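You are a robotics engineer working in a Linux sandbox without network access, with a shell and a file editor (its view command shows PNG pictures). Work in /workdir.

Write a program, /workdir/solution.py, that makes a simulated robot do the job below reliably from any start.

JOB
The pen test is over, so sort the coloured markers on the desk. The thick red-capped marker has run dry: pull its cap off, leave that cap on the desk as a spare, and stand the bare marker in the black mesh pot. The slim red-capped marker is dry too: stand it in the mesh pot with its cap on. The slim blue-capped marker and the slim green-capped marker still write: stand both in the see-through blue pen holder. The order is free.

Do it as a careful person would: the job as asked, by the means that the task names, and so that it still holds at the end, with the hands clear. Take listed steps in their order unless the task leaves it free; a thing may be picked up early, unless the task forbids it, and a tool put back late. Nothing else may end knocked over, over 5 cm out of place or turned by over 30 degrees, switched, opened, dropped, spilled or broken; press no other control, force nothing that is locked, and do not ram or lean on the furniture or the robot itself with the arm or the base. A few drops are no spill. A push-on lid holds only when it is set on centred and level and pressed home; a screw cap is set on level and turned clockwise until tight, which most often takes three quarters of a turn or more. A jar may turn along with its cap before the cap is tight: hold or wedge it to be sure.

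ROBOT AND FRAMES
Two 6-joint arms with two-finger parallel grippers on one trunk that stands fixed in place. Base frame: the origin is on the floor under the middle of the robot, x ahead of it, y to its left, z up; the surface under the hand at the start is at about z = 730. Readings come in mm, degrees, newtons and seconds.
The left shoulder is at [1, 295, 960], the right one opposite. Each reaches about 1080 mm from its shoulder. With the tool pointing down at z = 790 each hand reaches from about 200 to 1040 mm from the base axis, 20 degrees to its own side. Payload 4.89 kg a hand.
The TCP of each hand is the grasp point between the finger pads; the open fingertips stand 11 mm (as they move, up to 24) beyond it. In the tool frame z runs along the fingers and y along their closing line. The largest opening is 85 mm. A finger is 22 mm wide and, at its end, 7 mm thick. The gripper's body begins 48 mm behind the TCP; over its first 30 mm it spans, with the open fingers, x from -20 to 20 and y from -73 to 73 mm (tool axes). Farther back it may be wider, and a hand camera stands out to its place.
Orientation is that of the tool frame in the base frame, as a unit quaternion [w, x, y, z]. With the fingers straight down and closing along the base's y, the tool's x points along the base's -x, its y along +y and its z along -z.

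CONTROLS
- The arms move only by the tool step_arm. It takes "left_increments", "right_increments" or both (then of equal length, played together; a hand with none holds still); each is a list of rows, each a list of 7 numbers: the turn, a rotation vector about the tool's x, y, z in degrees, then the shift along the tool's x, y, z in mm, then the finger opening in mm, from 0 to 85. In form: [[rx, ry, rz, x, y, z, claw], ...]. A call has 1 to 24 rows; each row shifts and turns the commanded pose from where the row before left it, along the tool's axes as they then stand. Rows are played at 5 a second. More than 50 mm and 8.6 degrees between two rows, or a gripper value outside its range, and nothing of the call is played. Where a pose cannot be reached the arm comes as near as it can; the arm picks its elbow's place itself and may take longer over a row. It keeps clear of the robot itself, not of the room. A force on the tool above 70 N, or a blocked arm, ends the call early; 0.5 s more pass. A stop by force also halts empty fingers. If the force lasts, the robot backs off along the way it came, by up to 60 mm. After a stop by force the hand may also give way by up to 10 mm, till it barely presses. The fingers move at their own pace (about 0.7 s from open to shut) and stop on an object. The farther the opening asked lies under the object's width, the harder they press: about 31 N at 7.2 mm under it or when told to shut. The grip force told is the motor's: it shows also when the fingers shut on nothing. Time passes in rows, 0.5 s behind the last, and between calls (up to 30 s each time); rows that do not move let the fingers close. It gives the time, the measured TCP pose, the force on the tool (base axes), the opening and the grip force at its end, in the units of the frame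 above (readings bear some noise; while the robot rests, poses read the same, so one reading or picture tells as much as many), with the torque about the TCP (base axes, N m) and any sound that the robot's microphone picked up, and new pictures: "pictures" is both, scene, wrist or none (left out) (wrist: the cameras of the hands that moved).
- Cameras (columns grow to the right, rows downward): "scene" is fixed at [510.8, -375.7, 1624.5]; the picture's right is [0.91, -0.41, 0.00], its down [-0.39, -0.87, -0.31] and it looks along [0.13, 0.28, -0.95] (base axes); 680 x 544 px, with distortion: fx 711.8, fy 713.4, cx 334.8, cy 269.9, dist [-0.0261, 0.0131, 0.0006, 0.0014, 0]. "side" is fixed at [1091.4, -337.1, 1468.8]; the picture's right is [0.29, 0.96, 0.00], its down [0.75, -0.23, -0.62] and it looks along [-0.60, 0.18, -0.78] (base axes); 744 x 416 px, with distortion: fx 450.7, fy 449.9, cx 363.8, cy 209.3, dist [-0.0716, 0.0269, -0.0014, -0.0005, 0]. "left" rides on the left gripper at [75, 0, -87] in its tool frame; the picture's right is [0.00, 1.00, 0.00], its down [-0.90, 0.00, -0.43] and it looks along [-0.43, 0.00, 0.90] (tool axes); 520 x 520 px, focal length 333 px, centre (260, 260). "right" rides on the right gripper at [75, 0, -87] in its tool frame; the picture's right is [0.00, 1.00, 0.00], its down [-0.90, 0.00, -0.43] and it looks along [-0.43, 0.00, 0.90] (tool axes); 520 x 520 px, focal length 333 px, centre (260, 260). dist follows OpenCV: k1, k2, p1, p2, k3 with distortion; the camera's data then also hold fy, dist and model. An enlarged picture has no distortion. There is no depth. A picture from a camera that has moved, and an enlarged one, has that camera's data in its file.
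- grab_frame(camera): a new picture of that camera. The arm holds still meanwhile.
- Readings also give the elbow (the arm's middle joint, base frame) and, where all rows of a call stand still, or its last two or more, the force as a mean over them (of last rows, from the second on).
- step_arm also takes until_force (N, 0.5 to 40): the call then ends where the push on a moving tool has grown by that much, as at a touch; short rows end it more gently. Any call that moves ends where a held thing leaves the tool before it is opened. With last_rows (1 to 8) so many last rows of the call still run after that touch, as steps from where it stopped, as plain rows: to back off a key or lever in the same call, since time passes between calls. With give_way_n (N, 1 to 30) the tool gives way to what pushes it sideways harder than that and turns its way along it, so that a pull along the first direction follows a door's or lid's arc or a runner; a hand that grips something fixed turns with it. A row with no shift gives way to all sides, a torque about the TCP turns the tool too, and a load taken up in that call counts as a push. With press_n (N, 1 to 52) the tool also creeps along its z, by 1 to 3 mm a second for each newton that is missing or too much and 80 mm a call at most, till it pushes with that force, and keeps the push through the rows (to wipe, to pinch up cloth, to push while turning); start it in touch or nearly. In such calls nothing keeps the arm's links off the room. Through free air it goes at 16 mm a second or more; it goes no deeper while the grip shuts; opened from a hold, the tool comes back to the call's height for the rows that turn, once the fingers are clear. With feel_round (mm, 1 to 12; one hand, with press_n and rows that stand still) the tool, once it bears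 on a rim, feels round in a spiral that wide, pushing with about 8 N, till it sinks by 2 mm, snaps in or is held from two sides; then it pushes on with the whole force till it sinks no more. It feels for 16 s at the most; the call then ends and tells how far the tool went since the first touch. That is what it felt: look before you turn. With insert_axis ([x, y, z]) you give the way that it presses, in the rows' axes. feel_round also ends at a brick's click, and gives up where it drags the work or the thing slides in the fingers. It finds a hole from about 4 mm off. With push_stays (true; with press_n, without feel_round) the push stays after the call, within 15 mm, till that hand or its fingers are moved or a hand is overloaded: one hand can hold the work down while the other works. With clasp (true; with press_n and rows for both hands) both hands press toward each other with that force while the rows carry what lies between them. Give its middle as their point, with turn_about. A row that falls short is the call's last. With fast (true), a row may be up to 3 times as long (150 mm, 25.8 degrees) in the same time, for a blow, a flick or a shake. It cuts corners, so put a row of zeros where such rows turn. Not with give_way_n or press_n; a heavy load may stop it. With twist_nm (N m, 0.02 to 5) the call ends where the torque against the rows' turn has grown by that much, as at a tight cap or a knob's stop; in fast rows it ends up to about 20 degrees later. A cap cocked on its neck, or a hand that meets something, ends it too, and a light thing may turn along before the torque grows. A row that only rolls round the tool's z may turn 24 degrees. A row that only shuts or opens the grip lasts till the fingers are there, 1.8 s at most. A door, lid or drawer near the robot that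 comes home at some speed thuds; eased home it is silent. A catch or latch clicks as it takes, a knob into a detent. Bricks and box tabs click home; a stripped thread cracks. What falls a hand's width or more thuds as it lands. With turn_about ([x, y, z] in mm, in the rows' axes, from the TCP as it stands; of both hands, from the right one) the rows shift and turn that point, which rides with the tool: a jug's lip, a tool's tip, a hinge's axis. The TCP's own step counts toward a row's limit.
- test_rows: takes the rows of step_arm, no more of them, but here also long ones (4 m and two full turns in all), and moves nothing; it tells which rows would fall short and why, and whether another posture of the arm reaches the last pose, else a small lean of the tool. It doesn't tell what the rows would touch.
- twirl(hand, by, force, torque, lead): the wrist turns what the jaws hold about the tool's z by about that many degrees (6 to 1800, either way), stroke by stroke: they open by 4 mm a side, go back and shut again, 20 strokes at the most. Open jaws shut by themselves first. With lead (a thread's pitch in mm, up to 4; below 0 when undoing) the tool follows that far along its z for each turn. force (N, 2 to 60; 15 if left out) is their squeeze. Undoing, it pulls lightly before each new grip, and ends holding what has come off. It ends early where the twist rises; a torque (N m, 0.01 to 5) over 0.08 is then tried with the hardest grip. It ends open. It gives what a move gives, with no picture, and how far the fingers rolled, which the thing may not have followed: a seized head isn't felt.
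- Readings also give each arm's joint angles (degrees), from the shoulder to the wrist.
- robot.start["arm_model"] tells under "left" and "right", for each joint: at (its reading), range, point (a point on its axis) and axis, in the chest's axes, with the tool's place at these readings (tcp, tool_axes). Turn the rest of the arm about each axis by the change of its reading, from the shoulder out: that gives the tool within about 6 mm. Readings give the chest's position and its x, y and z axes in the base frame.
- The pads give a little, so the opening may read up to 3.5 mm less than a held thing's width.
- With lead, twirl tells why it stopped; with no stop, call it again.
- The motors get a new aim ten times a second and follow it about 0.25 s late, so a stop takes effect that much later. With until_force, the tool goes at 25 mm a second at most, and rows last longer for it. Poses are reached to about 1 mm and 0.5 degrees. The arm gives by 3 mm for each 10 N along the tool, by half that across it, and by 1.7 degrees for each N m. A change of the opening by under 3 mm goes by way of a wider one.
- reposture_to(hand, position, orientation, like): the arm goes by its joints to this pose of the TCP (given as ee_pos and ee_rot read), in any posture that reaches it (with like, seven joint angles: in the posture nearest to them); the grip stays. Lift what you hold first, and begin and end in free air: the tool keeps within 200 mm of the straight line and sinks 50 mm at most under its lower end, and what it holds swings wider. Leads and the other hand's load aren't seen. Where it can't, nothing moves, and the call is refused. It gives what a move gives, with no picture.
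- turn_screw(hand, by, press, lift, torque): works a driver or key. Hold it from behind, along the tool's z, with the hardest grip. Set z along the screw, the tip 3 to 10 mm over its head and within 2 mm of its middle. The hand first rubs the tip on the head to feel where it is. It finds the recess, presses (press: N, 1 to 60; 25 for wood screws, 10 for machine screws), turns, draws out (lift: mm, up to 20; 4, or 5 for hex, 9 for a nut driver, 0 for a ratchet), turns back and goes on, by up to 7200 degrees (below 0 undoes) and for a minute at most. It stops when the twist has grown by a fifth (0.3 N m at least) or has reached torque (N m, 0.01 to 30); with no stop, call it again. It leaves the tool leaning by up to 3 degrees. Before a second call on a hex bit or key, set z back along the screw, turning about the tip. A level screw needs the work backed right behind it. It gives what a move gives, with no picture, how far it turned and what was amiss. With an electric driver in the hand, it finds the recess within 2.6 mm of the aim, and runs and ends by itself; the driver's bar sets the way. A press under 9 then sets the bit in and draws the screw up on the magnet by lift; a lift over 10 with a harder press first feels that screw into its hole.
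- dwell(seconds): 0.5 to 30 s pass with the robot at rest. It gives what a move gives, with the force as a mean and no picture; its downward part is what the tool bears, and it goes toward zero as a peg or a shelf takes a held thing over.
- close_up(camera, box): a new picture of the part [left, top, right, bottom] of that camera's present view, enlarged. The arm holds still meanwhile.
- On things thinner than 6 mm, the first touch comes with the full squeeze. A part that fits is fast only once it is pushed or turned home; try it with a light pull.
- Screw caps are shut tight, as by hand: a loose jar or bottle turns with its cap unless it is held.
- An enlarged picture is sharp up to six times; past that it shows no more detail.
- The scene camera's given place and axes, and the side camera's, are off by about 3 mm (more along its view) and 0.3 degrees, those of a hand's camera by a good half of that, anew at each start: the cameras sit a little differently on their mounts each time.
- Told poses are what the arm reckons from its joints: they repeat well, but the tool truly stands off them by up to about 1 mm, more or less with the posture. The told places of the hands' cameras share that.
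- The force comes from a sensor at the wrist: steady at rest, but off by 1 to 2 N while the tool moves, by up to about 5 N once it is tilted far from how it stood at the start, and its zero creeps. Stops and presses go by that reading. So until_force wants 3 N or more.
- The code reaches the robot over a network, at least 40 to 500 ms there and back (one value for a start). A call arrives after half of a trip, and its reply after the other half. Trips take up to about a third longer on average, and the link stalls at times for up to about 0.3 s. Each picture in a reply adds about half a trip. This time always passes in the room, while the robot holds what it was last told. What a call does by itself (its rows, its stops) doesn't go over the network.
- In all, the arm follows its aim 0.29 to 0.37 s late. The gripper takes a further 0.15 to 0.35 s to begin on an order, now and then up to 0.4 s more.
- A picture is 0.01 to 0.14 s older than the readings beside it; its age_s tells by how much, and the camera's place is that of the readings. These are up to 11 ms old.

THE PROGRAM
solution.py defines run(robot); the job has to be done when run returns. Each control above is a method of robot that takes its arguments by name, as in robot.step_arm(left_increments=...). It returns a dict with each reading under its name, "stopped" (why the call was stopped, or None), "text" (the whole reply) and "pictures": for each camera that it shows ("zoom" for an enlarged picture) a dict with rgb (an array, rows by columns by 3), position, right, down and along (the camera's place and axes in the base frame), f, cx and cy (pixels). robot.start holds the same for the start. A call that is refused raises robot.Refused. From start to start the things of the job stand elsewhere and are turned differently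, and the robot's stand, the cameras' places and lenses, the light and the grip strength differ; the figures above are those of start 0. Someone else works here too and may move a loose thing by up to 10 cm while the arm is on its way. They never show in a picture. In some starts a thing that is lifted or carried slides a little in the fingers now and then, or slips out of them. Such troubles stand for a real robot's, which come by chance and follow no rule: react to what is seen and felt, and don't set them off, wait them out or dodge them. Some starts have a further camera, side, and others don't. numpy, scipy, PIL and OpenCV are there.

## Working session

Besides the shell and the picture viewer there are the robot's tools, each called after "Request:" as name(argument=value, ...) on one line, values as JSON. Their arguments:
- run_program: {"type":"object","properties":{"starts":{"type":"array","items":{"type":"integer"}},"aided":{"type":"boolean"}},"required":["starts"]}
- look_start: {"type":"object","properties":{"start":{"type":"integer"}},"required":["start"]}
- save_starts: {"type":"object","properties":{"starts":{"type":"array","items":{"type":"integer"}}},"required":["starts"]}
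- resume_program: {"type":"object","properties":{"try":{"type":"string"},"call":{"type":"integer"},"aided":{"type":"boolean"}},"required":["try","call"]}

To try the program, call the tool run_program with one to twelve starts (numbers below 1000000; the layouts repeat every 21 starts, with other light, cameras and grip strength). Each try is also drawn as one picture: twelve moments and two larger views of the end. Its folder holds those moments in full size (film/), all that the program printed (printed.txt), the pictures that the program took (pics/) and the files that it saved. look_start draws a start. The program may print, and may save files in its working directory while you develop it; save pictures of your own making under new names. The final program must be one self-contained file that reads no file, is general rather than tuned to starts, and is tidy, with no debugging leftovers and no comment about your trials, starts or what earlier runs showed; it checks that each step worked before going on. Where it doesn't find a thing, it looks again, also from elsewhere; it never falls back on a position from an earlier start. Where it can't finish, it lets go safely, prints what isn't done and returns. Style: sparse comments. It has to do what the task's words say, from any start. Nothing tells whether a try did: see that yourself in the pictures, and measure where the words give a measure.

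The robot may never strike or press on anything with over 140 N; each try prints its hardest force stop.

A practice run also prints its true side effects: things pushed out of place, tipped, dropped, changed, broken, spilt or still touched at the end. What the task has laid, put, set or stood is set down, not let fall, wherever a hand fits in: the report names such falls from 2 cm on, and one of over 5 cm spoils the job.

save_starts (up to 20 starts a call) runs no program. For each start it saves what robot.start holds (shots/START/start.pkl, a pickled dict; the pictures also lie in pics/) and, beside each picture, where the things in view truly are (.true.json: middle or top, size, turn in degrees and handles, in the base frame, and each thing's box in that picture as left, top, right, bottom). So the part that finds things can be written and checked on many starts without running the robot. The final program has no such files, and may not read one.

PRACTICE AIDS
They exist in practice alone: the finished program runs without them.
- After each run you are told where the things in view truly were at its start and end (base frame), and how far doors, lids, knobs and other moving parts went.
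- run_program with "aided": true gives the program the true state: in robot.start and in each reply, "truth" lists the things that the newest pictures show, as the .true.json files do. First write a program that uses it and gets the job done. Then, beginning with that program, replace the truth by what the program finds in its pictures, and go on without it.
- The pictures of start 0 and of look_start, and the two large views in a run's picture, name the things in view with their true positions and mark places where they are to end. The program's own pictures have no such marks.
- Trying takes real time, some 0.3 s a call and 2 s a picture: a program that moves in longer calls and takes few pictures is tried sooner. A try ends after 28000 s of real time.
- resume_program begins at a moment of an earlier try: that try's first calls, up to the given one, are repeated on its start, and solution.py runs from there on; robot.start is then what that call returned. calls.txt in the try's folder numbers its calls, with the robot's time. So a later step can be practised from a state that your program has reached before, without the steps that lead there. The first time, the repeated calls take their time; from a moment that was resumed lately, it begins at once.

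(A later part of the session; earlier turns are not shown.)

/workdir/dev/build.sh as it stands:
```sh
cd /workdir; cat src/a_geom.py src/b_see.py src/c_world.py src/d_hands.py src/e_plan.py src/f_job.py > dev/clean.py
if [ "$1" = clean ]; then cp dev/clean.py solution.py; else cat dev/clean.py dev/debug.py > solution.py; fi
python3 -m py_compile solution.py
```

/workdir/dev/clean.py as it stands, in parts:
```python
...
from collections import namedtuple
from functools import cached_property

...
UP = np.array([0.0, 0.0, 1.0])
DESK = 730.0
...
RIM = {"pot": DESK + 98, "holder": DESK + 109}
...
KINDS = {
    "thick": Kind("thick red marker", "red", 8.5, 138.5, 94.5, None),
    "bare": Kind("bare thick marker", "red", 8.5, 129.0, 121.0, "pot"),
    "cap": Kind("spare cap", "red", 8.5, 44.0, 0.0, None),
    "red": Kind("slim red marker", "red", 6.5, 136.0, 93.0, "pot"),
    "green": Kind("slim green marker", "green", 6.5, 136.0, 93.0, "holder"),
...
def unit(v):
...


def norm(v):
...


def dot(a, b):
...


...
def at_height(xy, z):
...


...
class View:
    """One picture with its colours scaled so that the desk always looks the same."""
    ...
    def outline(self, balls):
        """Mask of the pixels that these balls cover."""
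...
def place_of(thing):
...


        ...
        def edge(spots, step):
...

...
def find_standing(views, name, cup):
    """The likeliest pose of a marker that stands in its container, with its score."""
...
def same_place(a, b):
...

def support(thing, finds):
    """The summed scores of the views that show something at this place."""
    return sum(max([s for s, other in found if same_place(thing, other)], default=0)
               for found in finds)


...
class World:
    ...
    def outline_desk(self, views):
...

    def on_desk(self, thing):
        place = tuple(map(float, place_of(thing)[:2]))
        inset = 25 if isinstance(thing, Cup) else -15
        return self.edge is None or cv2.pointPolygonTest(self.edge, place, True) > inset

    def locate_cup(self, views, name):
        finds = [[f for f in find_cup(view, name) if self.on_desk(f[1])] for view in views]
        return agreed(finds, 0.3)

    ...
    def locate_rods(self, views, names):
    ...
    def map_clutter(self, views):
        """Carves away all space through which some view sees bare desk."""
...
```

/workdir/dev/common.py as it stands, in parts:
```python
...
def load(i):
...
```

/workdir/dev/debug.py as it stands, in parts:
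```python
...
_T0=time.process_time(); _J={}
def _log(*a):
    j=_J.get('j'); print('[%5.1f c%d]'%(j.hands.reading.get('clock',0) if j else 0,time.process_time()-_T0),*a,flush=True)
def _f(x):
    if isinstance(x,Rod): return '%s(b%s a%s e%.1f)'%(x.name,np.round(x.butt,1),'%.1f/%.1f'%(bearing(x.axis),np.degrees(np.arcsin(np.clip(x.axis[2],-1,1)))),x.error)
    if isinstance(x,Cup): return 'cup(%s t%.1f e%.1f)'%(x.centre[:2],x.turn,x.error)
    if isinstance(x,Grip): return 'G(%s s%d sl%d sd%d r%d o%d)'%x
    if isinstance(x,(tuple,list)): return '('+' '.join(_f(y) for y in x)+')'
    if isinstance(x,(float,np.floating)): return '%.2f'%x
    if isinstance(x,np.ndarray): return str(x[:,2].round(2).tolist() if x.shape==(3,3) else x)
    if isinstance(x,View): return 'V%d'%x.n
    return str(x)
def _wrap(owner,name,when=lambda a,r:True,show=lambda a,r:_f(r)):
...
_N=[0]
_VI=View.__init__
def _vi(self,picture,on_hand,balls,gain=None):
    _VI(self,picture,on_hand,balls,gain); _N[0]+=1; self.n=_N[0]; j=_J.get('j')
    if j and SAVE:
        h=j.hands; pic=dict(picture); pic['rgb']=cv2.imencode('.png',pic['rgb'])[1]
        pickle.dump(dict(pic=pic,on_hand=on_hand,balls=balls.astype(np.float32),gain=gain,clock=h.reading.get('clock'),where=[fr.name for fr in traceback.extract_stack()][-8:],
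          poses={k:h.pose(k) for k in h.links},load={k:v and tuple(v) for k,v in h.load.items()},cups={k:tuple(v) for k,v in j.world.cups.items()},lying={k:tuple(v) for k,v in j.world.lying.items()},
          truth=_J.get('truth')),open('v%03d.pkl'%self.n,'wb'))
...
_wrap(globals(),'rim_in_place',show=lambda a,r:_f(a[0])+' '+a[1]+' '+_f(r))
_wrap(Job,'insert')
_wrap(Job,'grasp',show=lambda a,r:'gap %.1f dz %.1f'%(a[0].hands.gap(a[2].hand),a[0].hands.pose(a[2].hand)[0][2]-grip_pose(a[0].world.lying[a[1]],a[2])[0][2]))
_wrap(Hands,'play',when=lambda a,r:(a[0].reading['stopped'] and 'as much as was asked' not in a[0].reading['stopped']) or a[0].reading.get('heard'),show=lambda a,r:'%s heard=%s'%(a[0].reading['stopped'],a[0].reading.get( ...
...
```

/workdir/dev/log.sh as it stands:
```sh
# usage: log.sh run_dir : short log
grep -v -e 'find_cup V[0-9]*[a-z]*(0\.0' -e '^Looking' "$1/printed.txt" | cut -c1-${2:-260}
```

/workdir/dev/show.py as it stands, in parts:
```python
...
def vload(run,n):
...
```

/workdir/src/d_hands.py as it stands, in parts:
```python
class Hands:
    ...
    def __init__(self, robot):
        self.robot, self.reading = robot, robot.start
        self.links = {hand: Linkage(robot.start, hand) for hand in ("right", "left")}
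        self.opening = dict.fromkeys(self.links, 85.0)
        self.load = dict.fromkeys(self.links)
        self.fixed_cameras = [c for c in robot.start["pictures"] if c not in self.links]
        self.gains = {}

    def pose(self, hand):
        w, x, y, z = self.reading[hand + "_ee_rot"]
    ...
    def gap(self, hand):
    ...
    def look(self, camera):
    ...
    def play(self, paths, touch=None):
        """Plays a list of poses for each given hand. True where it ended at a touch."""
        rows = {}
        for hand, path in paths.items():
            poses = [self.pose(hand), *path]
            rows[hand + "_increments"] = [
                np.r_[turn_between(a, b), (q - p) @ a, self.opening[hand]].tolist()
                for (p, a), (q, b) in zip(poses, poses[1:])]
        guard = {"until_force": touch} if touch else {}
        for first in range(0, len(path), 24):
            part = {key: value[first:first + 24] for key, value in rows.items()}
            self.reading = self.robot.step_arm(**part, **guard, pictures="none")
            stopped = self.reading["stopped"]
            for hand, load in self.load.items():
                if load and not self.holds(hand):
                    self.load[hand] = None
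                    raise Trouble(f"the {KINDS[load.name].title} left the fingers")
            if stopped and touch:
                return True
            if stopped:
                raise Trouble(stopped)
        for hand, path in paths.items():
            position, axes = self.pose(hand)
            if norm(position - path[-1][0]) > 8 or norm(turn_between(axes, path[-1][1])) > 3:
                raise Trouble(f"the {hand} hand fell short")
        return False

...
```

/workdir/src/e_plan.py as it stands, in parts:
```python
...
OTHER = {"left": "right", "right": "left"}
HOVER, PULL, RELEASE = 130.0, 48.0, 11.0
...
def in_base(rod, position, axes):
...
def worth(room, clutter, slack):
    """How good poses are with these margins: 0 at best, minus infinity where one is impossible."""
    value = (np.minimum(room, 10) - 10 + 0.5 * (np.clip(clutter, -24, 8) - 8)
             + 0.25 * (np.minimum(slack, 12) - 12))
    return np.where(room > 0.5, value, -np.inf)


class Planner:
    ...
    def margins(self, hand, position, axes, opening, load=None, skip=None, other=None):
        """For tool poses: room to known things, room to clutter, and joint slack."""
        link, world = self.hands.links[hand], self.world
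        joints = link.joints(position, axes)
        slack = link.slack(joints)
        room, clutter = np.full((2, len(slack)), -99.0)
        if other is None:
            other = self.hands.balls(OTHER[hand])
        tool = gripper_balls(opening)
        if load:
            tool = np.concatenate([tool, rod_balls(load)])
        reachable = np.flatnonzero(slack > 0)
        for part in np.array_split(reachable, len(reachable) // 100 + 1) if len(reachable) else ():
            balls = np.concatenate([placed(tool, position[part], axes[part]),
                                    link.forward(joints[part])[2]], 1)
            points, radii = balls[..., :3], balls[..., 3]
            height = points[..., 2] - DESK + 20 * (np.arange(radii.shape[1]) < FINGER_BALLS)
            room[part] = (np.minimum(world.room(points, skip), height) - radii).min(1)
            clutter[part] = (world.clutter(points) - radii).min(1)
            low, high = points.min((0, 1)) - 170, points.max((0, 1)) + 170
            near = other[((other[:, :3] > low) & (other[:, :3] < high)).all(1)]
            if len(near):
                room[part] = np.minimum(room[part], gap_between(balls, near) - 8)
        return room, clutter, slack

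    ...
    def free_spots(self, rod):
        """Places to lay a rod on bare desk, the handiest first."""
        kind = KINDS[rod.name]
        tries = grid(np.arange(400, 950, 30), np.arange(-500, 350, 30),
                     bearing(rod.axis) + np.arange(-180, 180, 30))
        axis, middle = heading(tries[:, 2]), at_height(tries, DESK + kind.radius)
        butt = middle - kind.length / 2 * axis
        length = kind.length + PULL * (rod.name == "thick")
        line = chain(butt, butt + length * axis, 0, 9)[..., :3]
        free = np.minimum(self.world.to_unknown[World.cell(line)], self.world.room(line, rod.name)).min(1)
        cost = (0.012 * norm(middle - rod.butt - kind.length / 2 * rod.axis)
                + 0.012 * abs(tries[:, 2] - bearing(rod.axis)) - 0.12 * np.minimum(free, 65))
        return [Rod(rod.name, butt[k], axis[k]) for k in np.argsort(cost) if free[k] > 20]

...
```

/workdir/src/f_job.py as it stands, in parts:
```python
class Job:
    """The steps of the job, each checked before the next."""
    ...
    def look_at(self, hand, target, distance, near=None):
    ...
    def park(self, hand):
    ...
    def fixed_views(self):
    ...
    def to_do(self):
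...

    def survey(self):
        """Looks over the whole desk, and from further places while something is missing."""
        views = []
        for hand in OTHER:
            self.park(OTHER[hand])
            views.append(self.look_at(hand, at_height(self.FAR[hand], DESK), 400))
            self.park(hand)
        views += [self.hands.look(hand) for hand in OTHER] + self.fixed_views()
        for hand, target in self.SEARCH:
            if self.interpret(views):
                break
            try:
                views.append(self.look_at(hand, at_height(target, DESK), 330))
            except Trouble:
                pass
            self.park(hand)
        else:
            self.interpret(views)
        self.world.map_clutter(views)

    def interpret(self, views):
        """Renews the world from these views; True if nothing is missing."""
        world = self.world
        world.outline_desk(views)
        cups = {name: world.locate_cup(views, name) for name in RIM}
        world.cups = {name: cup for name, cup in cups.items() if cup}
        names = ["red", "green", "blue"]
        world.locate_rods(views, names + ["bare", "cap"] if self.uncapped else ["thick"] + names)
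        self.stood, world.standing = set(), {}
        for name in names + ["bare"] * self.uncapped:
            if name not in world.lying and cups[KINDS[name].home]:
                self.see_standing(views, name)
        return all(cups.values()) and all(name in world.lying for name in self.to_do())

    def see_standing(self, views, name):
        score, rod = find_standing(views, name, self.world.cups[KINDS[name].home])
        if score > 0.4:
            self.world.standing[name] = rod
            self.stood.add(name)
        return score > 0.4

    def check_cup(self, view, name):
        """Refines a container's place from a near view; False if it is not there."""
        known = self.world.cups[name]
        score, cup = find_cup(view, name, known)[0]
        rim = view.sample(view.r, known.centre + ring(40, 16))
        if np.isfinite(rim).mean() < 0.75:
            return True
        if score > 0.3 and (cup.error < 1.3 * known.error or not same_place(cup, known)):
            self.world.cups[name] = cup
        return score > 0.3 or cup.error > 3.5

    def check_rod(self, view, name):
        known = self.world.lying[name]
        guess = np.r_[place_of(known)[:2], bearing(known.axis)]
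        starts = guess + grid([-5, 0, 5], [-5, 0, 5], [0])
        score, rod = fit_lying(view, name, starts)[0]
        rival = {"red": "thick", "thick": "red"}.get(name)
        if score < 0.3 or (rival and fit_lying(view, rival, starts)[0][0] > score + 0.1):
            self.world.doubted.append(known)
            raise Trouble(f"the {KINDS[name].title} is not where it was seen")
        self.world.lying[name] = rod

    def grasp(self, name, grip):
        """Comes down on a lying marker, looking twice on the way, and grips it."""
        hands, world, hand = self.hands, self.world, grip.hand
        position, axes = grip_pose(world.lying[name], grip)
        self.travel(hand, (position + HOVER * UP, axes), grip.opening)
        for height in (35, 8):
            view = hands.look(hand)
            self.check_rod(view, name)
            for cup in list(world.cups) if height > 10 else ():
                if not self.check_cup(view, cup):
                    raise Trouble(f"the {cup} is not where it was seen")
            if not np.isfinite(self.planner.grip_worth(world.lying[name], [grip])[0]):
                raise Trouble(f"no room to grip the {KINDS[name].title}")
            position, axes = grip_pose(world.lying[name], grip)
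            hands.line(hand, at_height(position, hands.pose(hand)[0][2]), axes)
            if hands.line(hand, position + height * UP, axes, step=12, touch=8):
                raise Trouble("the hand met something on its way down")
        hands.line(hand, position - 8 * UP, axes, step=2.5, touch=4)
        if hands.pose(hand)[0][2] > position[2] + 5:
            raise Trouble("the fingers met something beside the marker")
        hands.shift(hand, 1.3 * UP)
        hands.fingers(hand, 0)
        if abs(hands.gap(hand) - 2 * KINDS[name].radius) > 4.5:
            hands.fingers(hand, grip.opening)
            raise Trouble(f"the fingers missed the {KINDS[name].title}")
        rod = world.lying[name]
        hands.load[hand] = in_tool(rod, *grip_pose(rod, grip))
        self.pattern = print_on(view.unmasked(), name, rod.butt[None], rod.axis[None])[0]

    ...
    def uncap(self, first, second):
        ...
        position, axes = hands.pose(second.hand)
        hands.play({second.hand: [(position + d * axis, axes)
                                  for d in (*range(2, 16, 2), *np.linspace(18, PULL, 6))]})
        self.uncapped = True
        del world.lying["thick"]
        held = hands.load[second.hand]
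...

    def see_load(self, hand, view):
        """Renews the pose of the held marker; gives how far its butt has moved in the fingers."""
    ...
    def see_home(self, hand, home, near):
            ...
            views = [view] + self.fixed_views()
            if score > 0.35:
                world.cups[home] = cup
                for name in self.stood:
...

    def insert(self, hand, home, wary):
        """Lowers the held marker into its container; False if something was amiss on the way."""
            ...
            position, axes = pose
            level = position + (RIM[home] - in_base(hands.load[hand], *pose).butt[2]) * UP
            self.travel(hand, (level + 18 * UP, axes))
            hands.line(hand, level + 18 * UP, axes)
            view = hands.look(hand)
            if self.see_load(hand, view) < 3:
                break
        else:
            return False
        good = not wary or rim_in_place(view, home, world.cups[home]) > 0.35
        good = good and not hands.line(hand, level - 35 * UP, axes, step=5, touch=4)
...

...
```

View /workdir/dev/out.png

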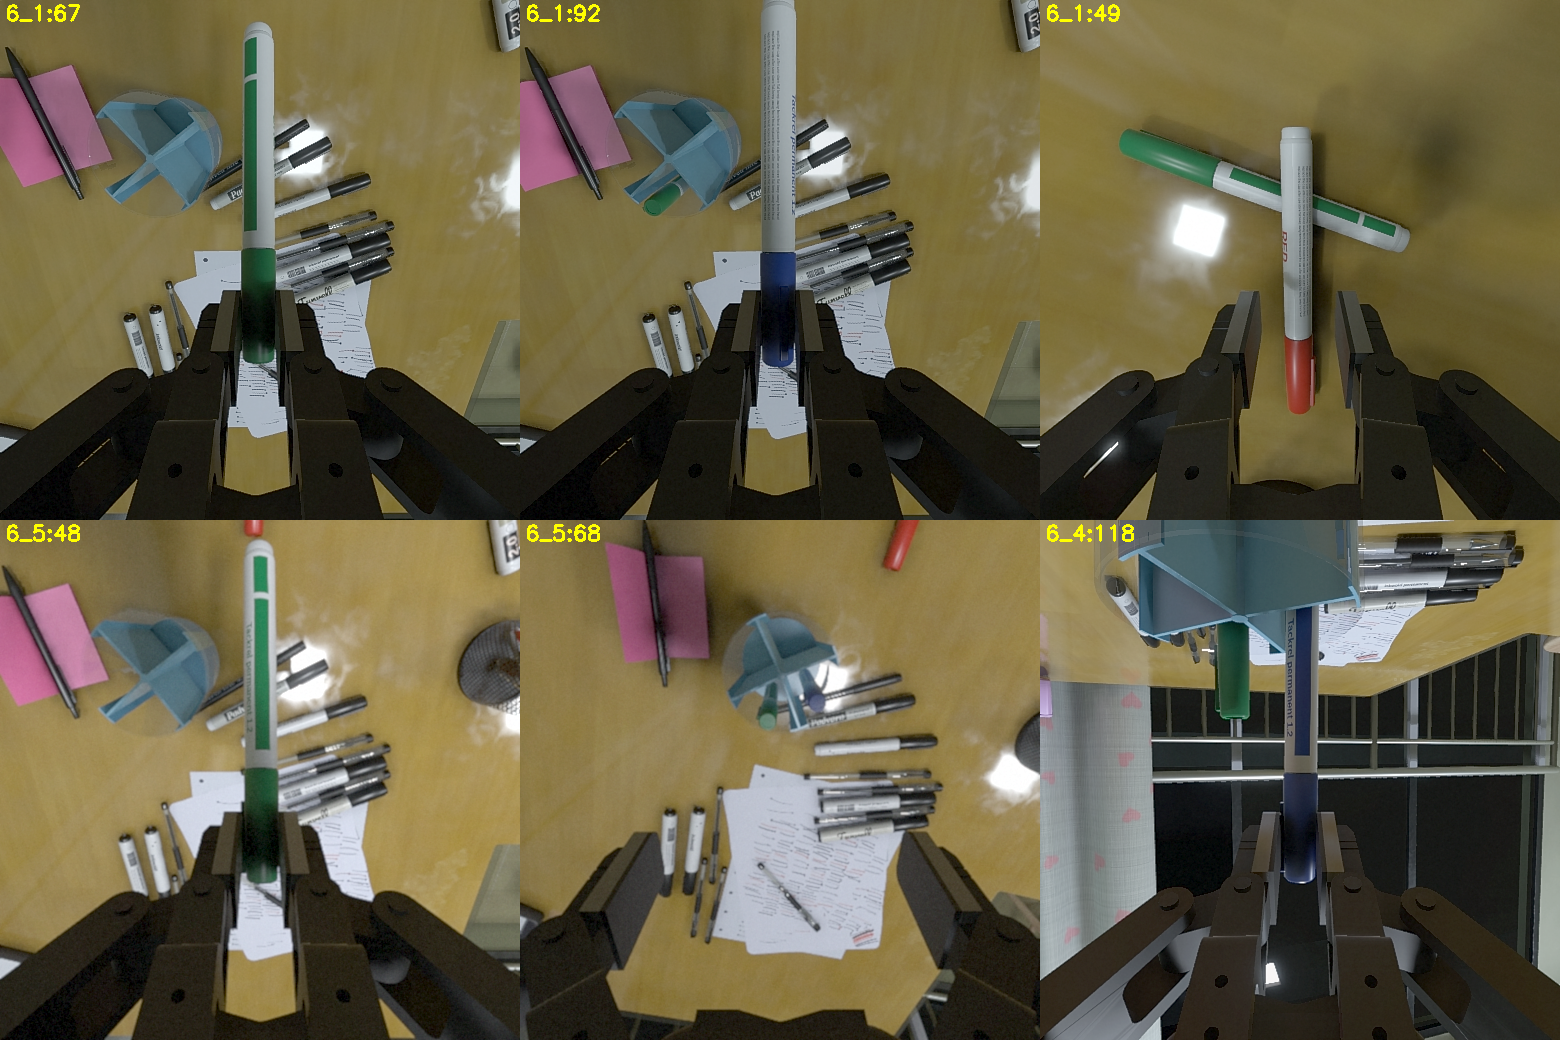

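```bash
cd /workdir && cat > dev/ed.py <<'EOF'
def sub(path,old,new,count=1):
    path='/workdir/'+path; s=open(path).read(); assert s.count(old)>=1,(path,old); open(path,'w').write(s.replace(old,new,count))
def between(path,a,b,new):
    path='/workdir/'+path; s=open(path).read(); i=s.index(a); j=s.index(b,i) if b else len(s); open(path,'w').write(s[:i]+new+s[j:])
EOF
python3 - <<'EOF'
import sys; sys.path.insert(0,'/workdir/dev')
from ed import *
# world: inset
between('src/c_world.py','    def on_desk(self, thing):','    def locate_cup','''    def inset(self, points):
        """How far points lie inside the desk's outline."""
        if self.edge is None:
            return np.full(points.shape[:-1], np.inf)
        corners = at_height(self.edge[:, 0], 0)
        inward = unit(np.cross(UP, np.roll(corners, -1, 0) - corners))
        return (points @ inward.T - dot(corners, inward)).min(-1)

    def on_desk(self, thing):
        return self.inset(place_of(thing)) > (25 if isinstance(thing, Cup) else -15)

''')
# hands: sounds
sub('src/d_hands.py','''        self.gains = {}
''','''        self.gains = {}
        self.popped = False
''')
sub('src/d_hands.py','''            stopped = self.reading["stopped"]
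''','''            stopped = self.reading["stopped"]
            self.popped |= "pop" in str(self.reading.get("heard"))
''')
# planner
sub('src/e_plan.py','return np.where(room > 0.5, value, -np.inf)','return np.where((room > 0.5) & (slack > 0), value, -np.inf)')
sub('src/e_plan.py','reachable = np.flatnonzero(slack > 0)','reachable = np.flatnonzero(slack > -6)')
sub('src/e_plan.py','''- 0.12 * np.minimum(free, 65))''','''- 0.12 * np.minimum(free, 65)
                - 0.04 * np.minimum(self.world.inset(line).min(1), 110))''')
# job
between('src/f_job.py','    def survey(self):','    def check_cup','''    def survey(self):
        """Looks over the whole desk, and from further places while something is missing."""
        views = []
        for hand in OTHER:
            self.park(OTHER[hand])
            views.append(self.look_at(hand, at_height(self.FAR[hand], DESK), 400))
            self.park(hand)
        views += [self.hands.look(hand) for hand in OTHER] + self.fixed_views()
        complete = self.interpret(views)
        for hand, target in self.SEARCH:
            if complete:
                break
            with suppress(Trouble):
                views.append(self.look_at(hand, at_height(target, DESK), 330))
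            self.park(hand)
            complete = self.interpret(views)
        for name in self.to_do():
            if name not in self.world.lying and KINDS[name].home in self.world.cups:
                self.see_standing(views, name)
        self.world.map_clutter(views)

    def interpret(self, views):
        """Renews the world from these views; True if nothing is missing."""
        world = self.world
        world.outline_desk(views)
        cups = {name: world.locate_cup(views, name) for name in RIM}
        world.cups = {name: cup for name, cup in cups.items() if cup}
        world.standing = {}
        for name in sorted(self.stood):
            if cups[KINDS[name].home]:
                self.see_standing(views, name)
        names = ["red", "green", "blue"]
        names = names + ["bare", "cap"] if self.uncapped else ["thick"] + names
        world.locate_rods(views, [name for name in names if name not in world.standing])
        self.stood -= set(world.lying)
        return all(cups.values()) and all(name in world.lying for name in self.to_do())

    def see_standing(self, views, name):
        score, rod = find_standing(views, name, self.world.cups[KINDS[name].home])
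        if score > 0.4:
            self.world.standing[name] = rod
            self.stood.add(name)
        return score > 0.4

''')
sub('src/f_job.py','''        if score > 0.3 and (cup.error < 1.3 * known.error or not same_place(cup, known)):
            self.world.cups[name] = cup
        return score > 0.3 or cup.error > 3.5

    def check_rod(self, view, name):''','''        there = confirms(score, cup, known)
        if there and (cup.error < 1.3 * known.error or not same_place(cup, known)):
            self.world.cups[name] = cup
        return there or cup.error > 3.5

    def check_rod(self, view, name, least):''')
sub('src/f_job.py','if score < 0.3 or (rival','if score < least or (rival')
sub('src/f_job.py','self.check_rod(view, name)','self.check_rod(view, name, 0.5 if name == "bare" and height > 10 else 0.3)')
sub('src/f_job.py','if abs(hands.gap(hand) - 2 * KINDS[name].radius) > 4.5:','if not -3 < hands.gap(hand) - 2 * KINDS[name].radius < 3.8:')
sub('src/f_job.py','''        hands.play({second.hand: [(position + d * axis, axes)
                                  for d in (*range(2, 16, 2), *np.linspace(18, PULL, 6))]})
        self.uncapped = True
''','''        hands.popped = False
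        try:
            hands.play({second.hand: [(position + d * axis, axes)
                                      for d in (*range(2, 16, 2), *np.linspace(18, PULL, 6))]})
        finally:
            self.uncapped = hands.popped or all(hands.load.values())
''')
sub('src/f_job.py','''            if score > 0.35:
                world.cups[home] = cup''','''            if confirms(score, cup, world.cups[home]):
                world.cups[home] = cup''')
sub('src/f_job.py','''            level = position + (RIM[home] - in_base(hands.load[hand], *pose).butt[2]) * UP
''','''            butt = in_base(hands.load[hand], *pose).butt
            level = position + (RIM[home] - butt[2]) * UP
''')
sub('src/f_job.py','''            if self.see_load(hand, view) < 3:
                break
        else:
            return False
''','''            if self.see_load(hand, view) < 5:
                break
        else:
            return False
        slid = (in_base(hands.load[hand], *pose).butt - butt) * (1, 1, 0)
        position, level = position - slid / 2, level - slid / 2
''')
sub('src/c_world.py','def support(thing','''def confirms(score, cup, known):
    """Whether a sighting counts: a faint one does if it matches the known container closely."""
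    turned = abs((cup.turn - known.turn + 45) % 90 - 45)
    return score > 0.35 or (score > 0.18 and turned < 5 and norm(cup.centre - known.centre) < 7)


def support(thing''')
sub('src/a_geom.py','from functools','from contextlib import suppress\nfrom functools')
sub('dev/debug.py',"    _VI(self,picture,on_hand,balls,gain); _N[0]+=1;","    _VI(self,picture,on_hand,balls,gain)\n    if not len(balls): self.n=_N[0]; return\n    _N[0]+=1;")
# quieter tail: the run report echoes the end of the print-out
between('dev/debug.py','def _log(*a):','def _f(x)','''def _log(*a):
    j=_J.get('j'); s=' '.join(map(str,('[%5.1f c%d]'%(j.hands.reading.get('clock',0) if j else 0,time.process_time()-_T0),*a)))
    open('log.txt','a').write(s+'\\n')
''')
sub('dev/debug.py',"_wrap(Job,'insert')","_wrap(Job,'insert')\n_wrap(Job,'pick',show=lambda a,r:'grip %s'%a[0].hands.reading[a[2].hand+'_gripper_force'])")
EOF
sed -i 's/printed.txt/log.txt/' dev/log.sh
sh dev/build.sh; python3 - <<'EOF'
import sys; sys.path.insert(0,'/workdir/dev')
from clean import *
from show import vload
import common
class R: pass
r=R(); r.start=common.load(1); job=Job(r)
vs=[]
for n in range(1,7):
    d=vload('6_1',n); vs.append(View(d['pic'],d['on_hand'],d['balls'],d['gain']))
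print(job.interpret(vs)); w=job.world
print(w.edge[:,0].min(0),w.edge[:,0].max(0)); print(w.inset(np.array([[400,0,730.],[600,0,730],[600,-600,730],[100,0,0]])))
EOF
```

```text
True
[ 346. -627.] [1177.  477.]
[  54.  254.   27. -246.]
```

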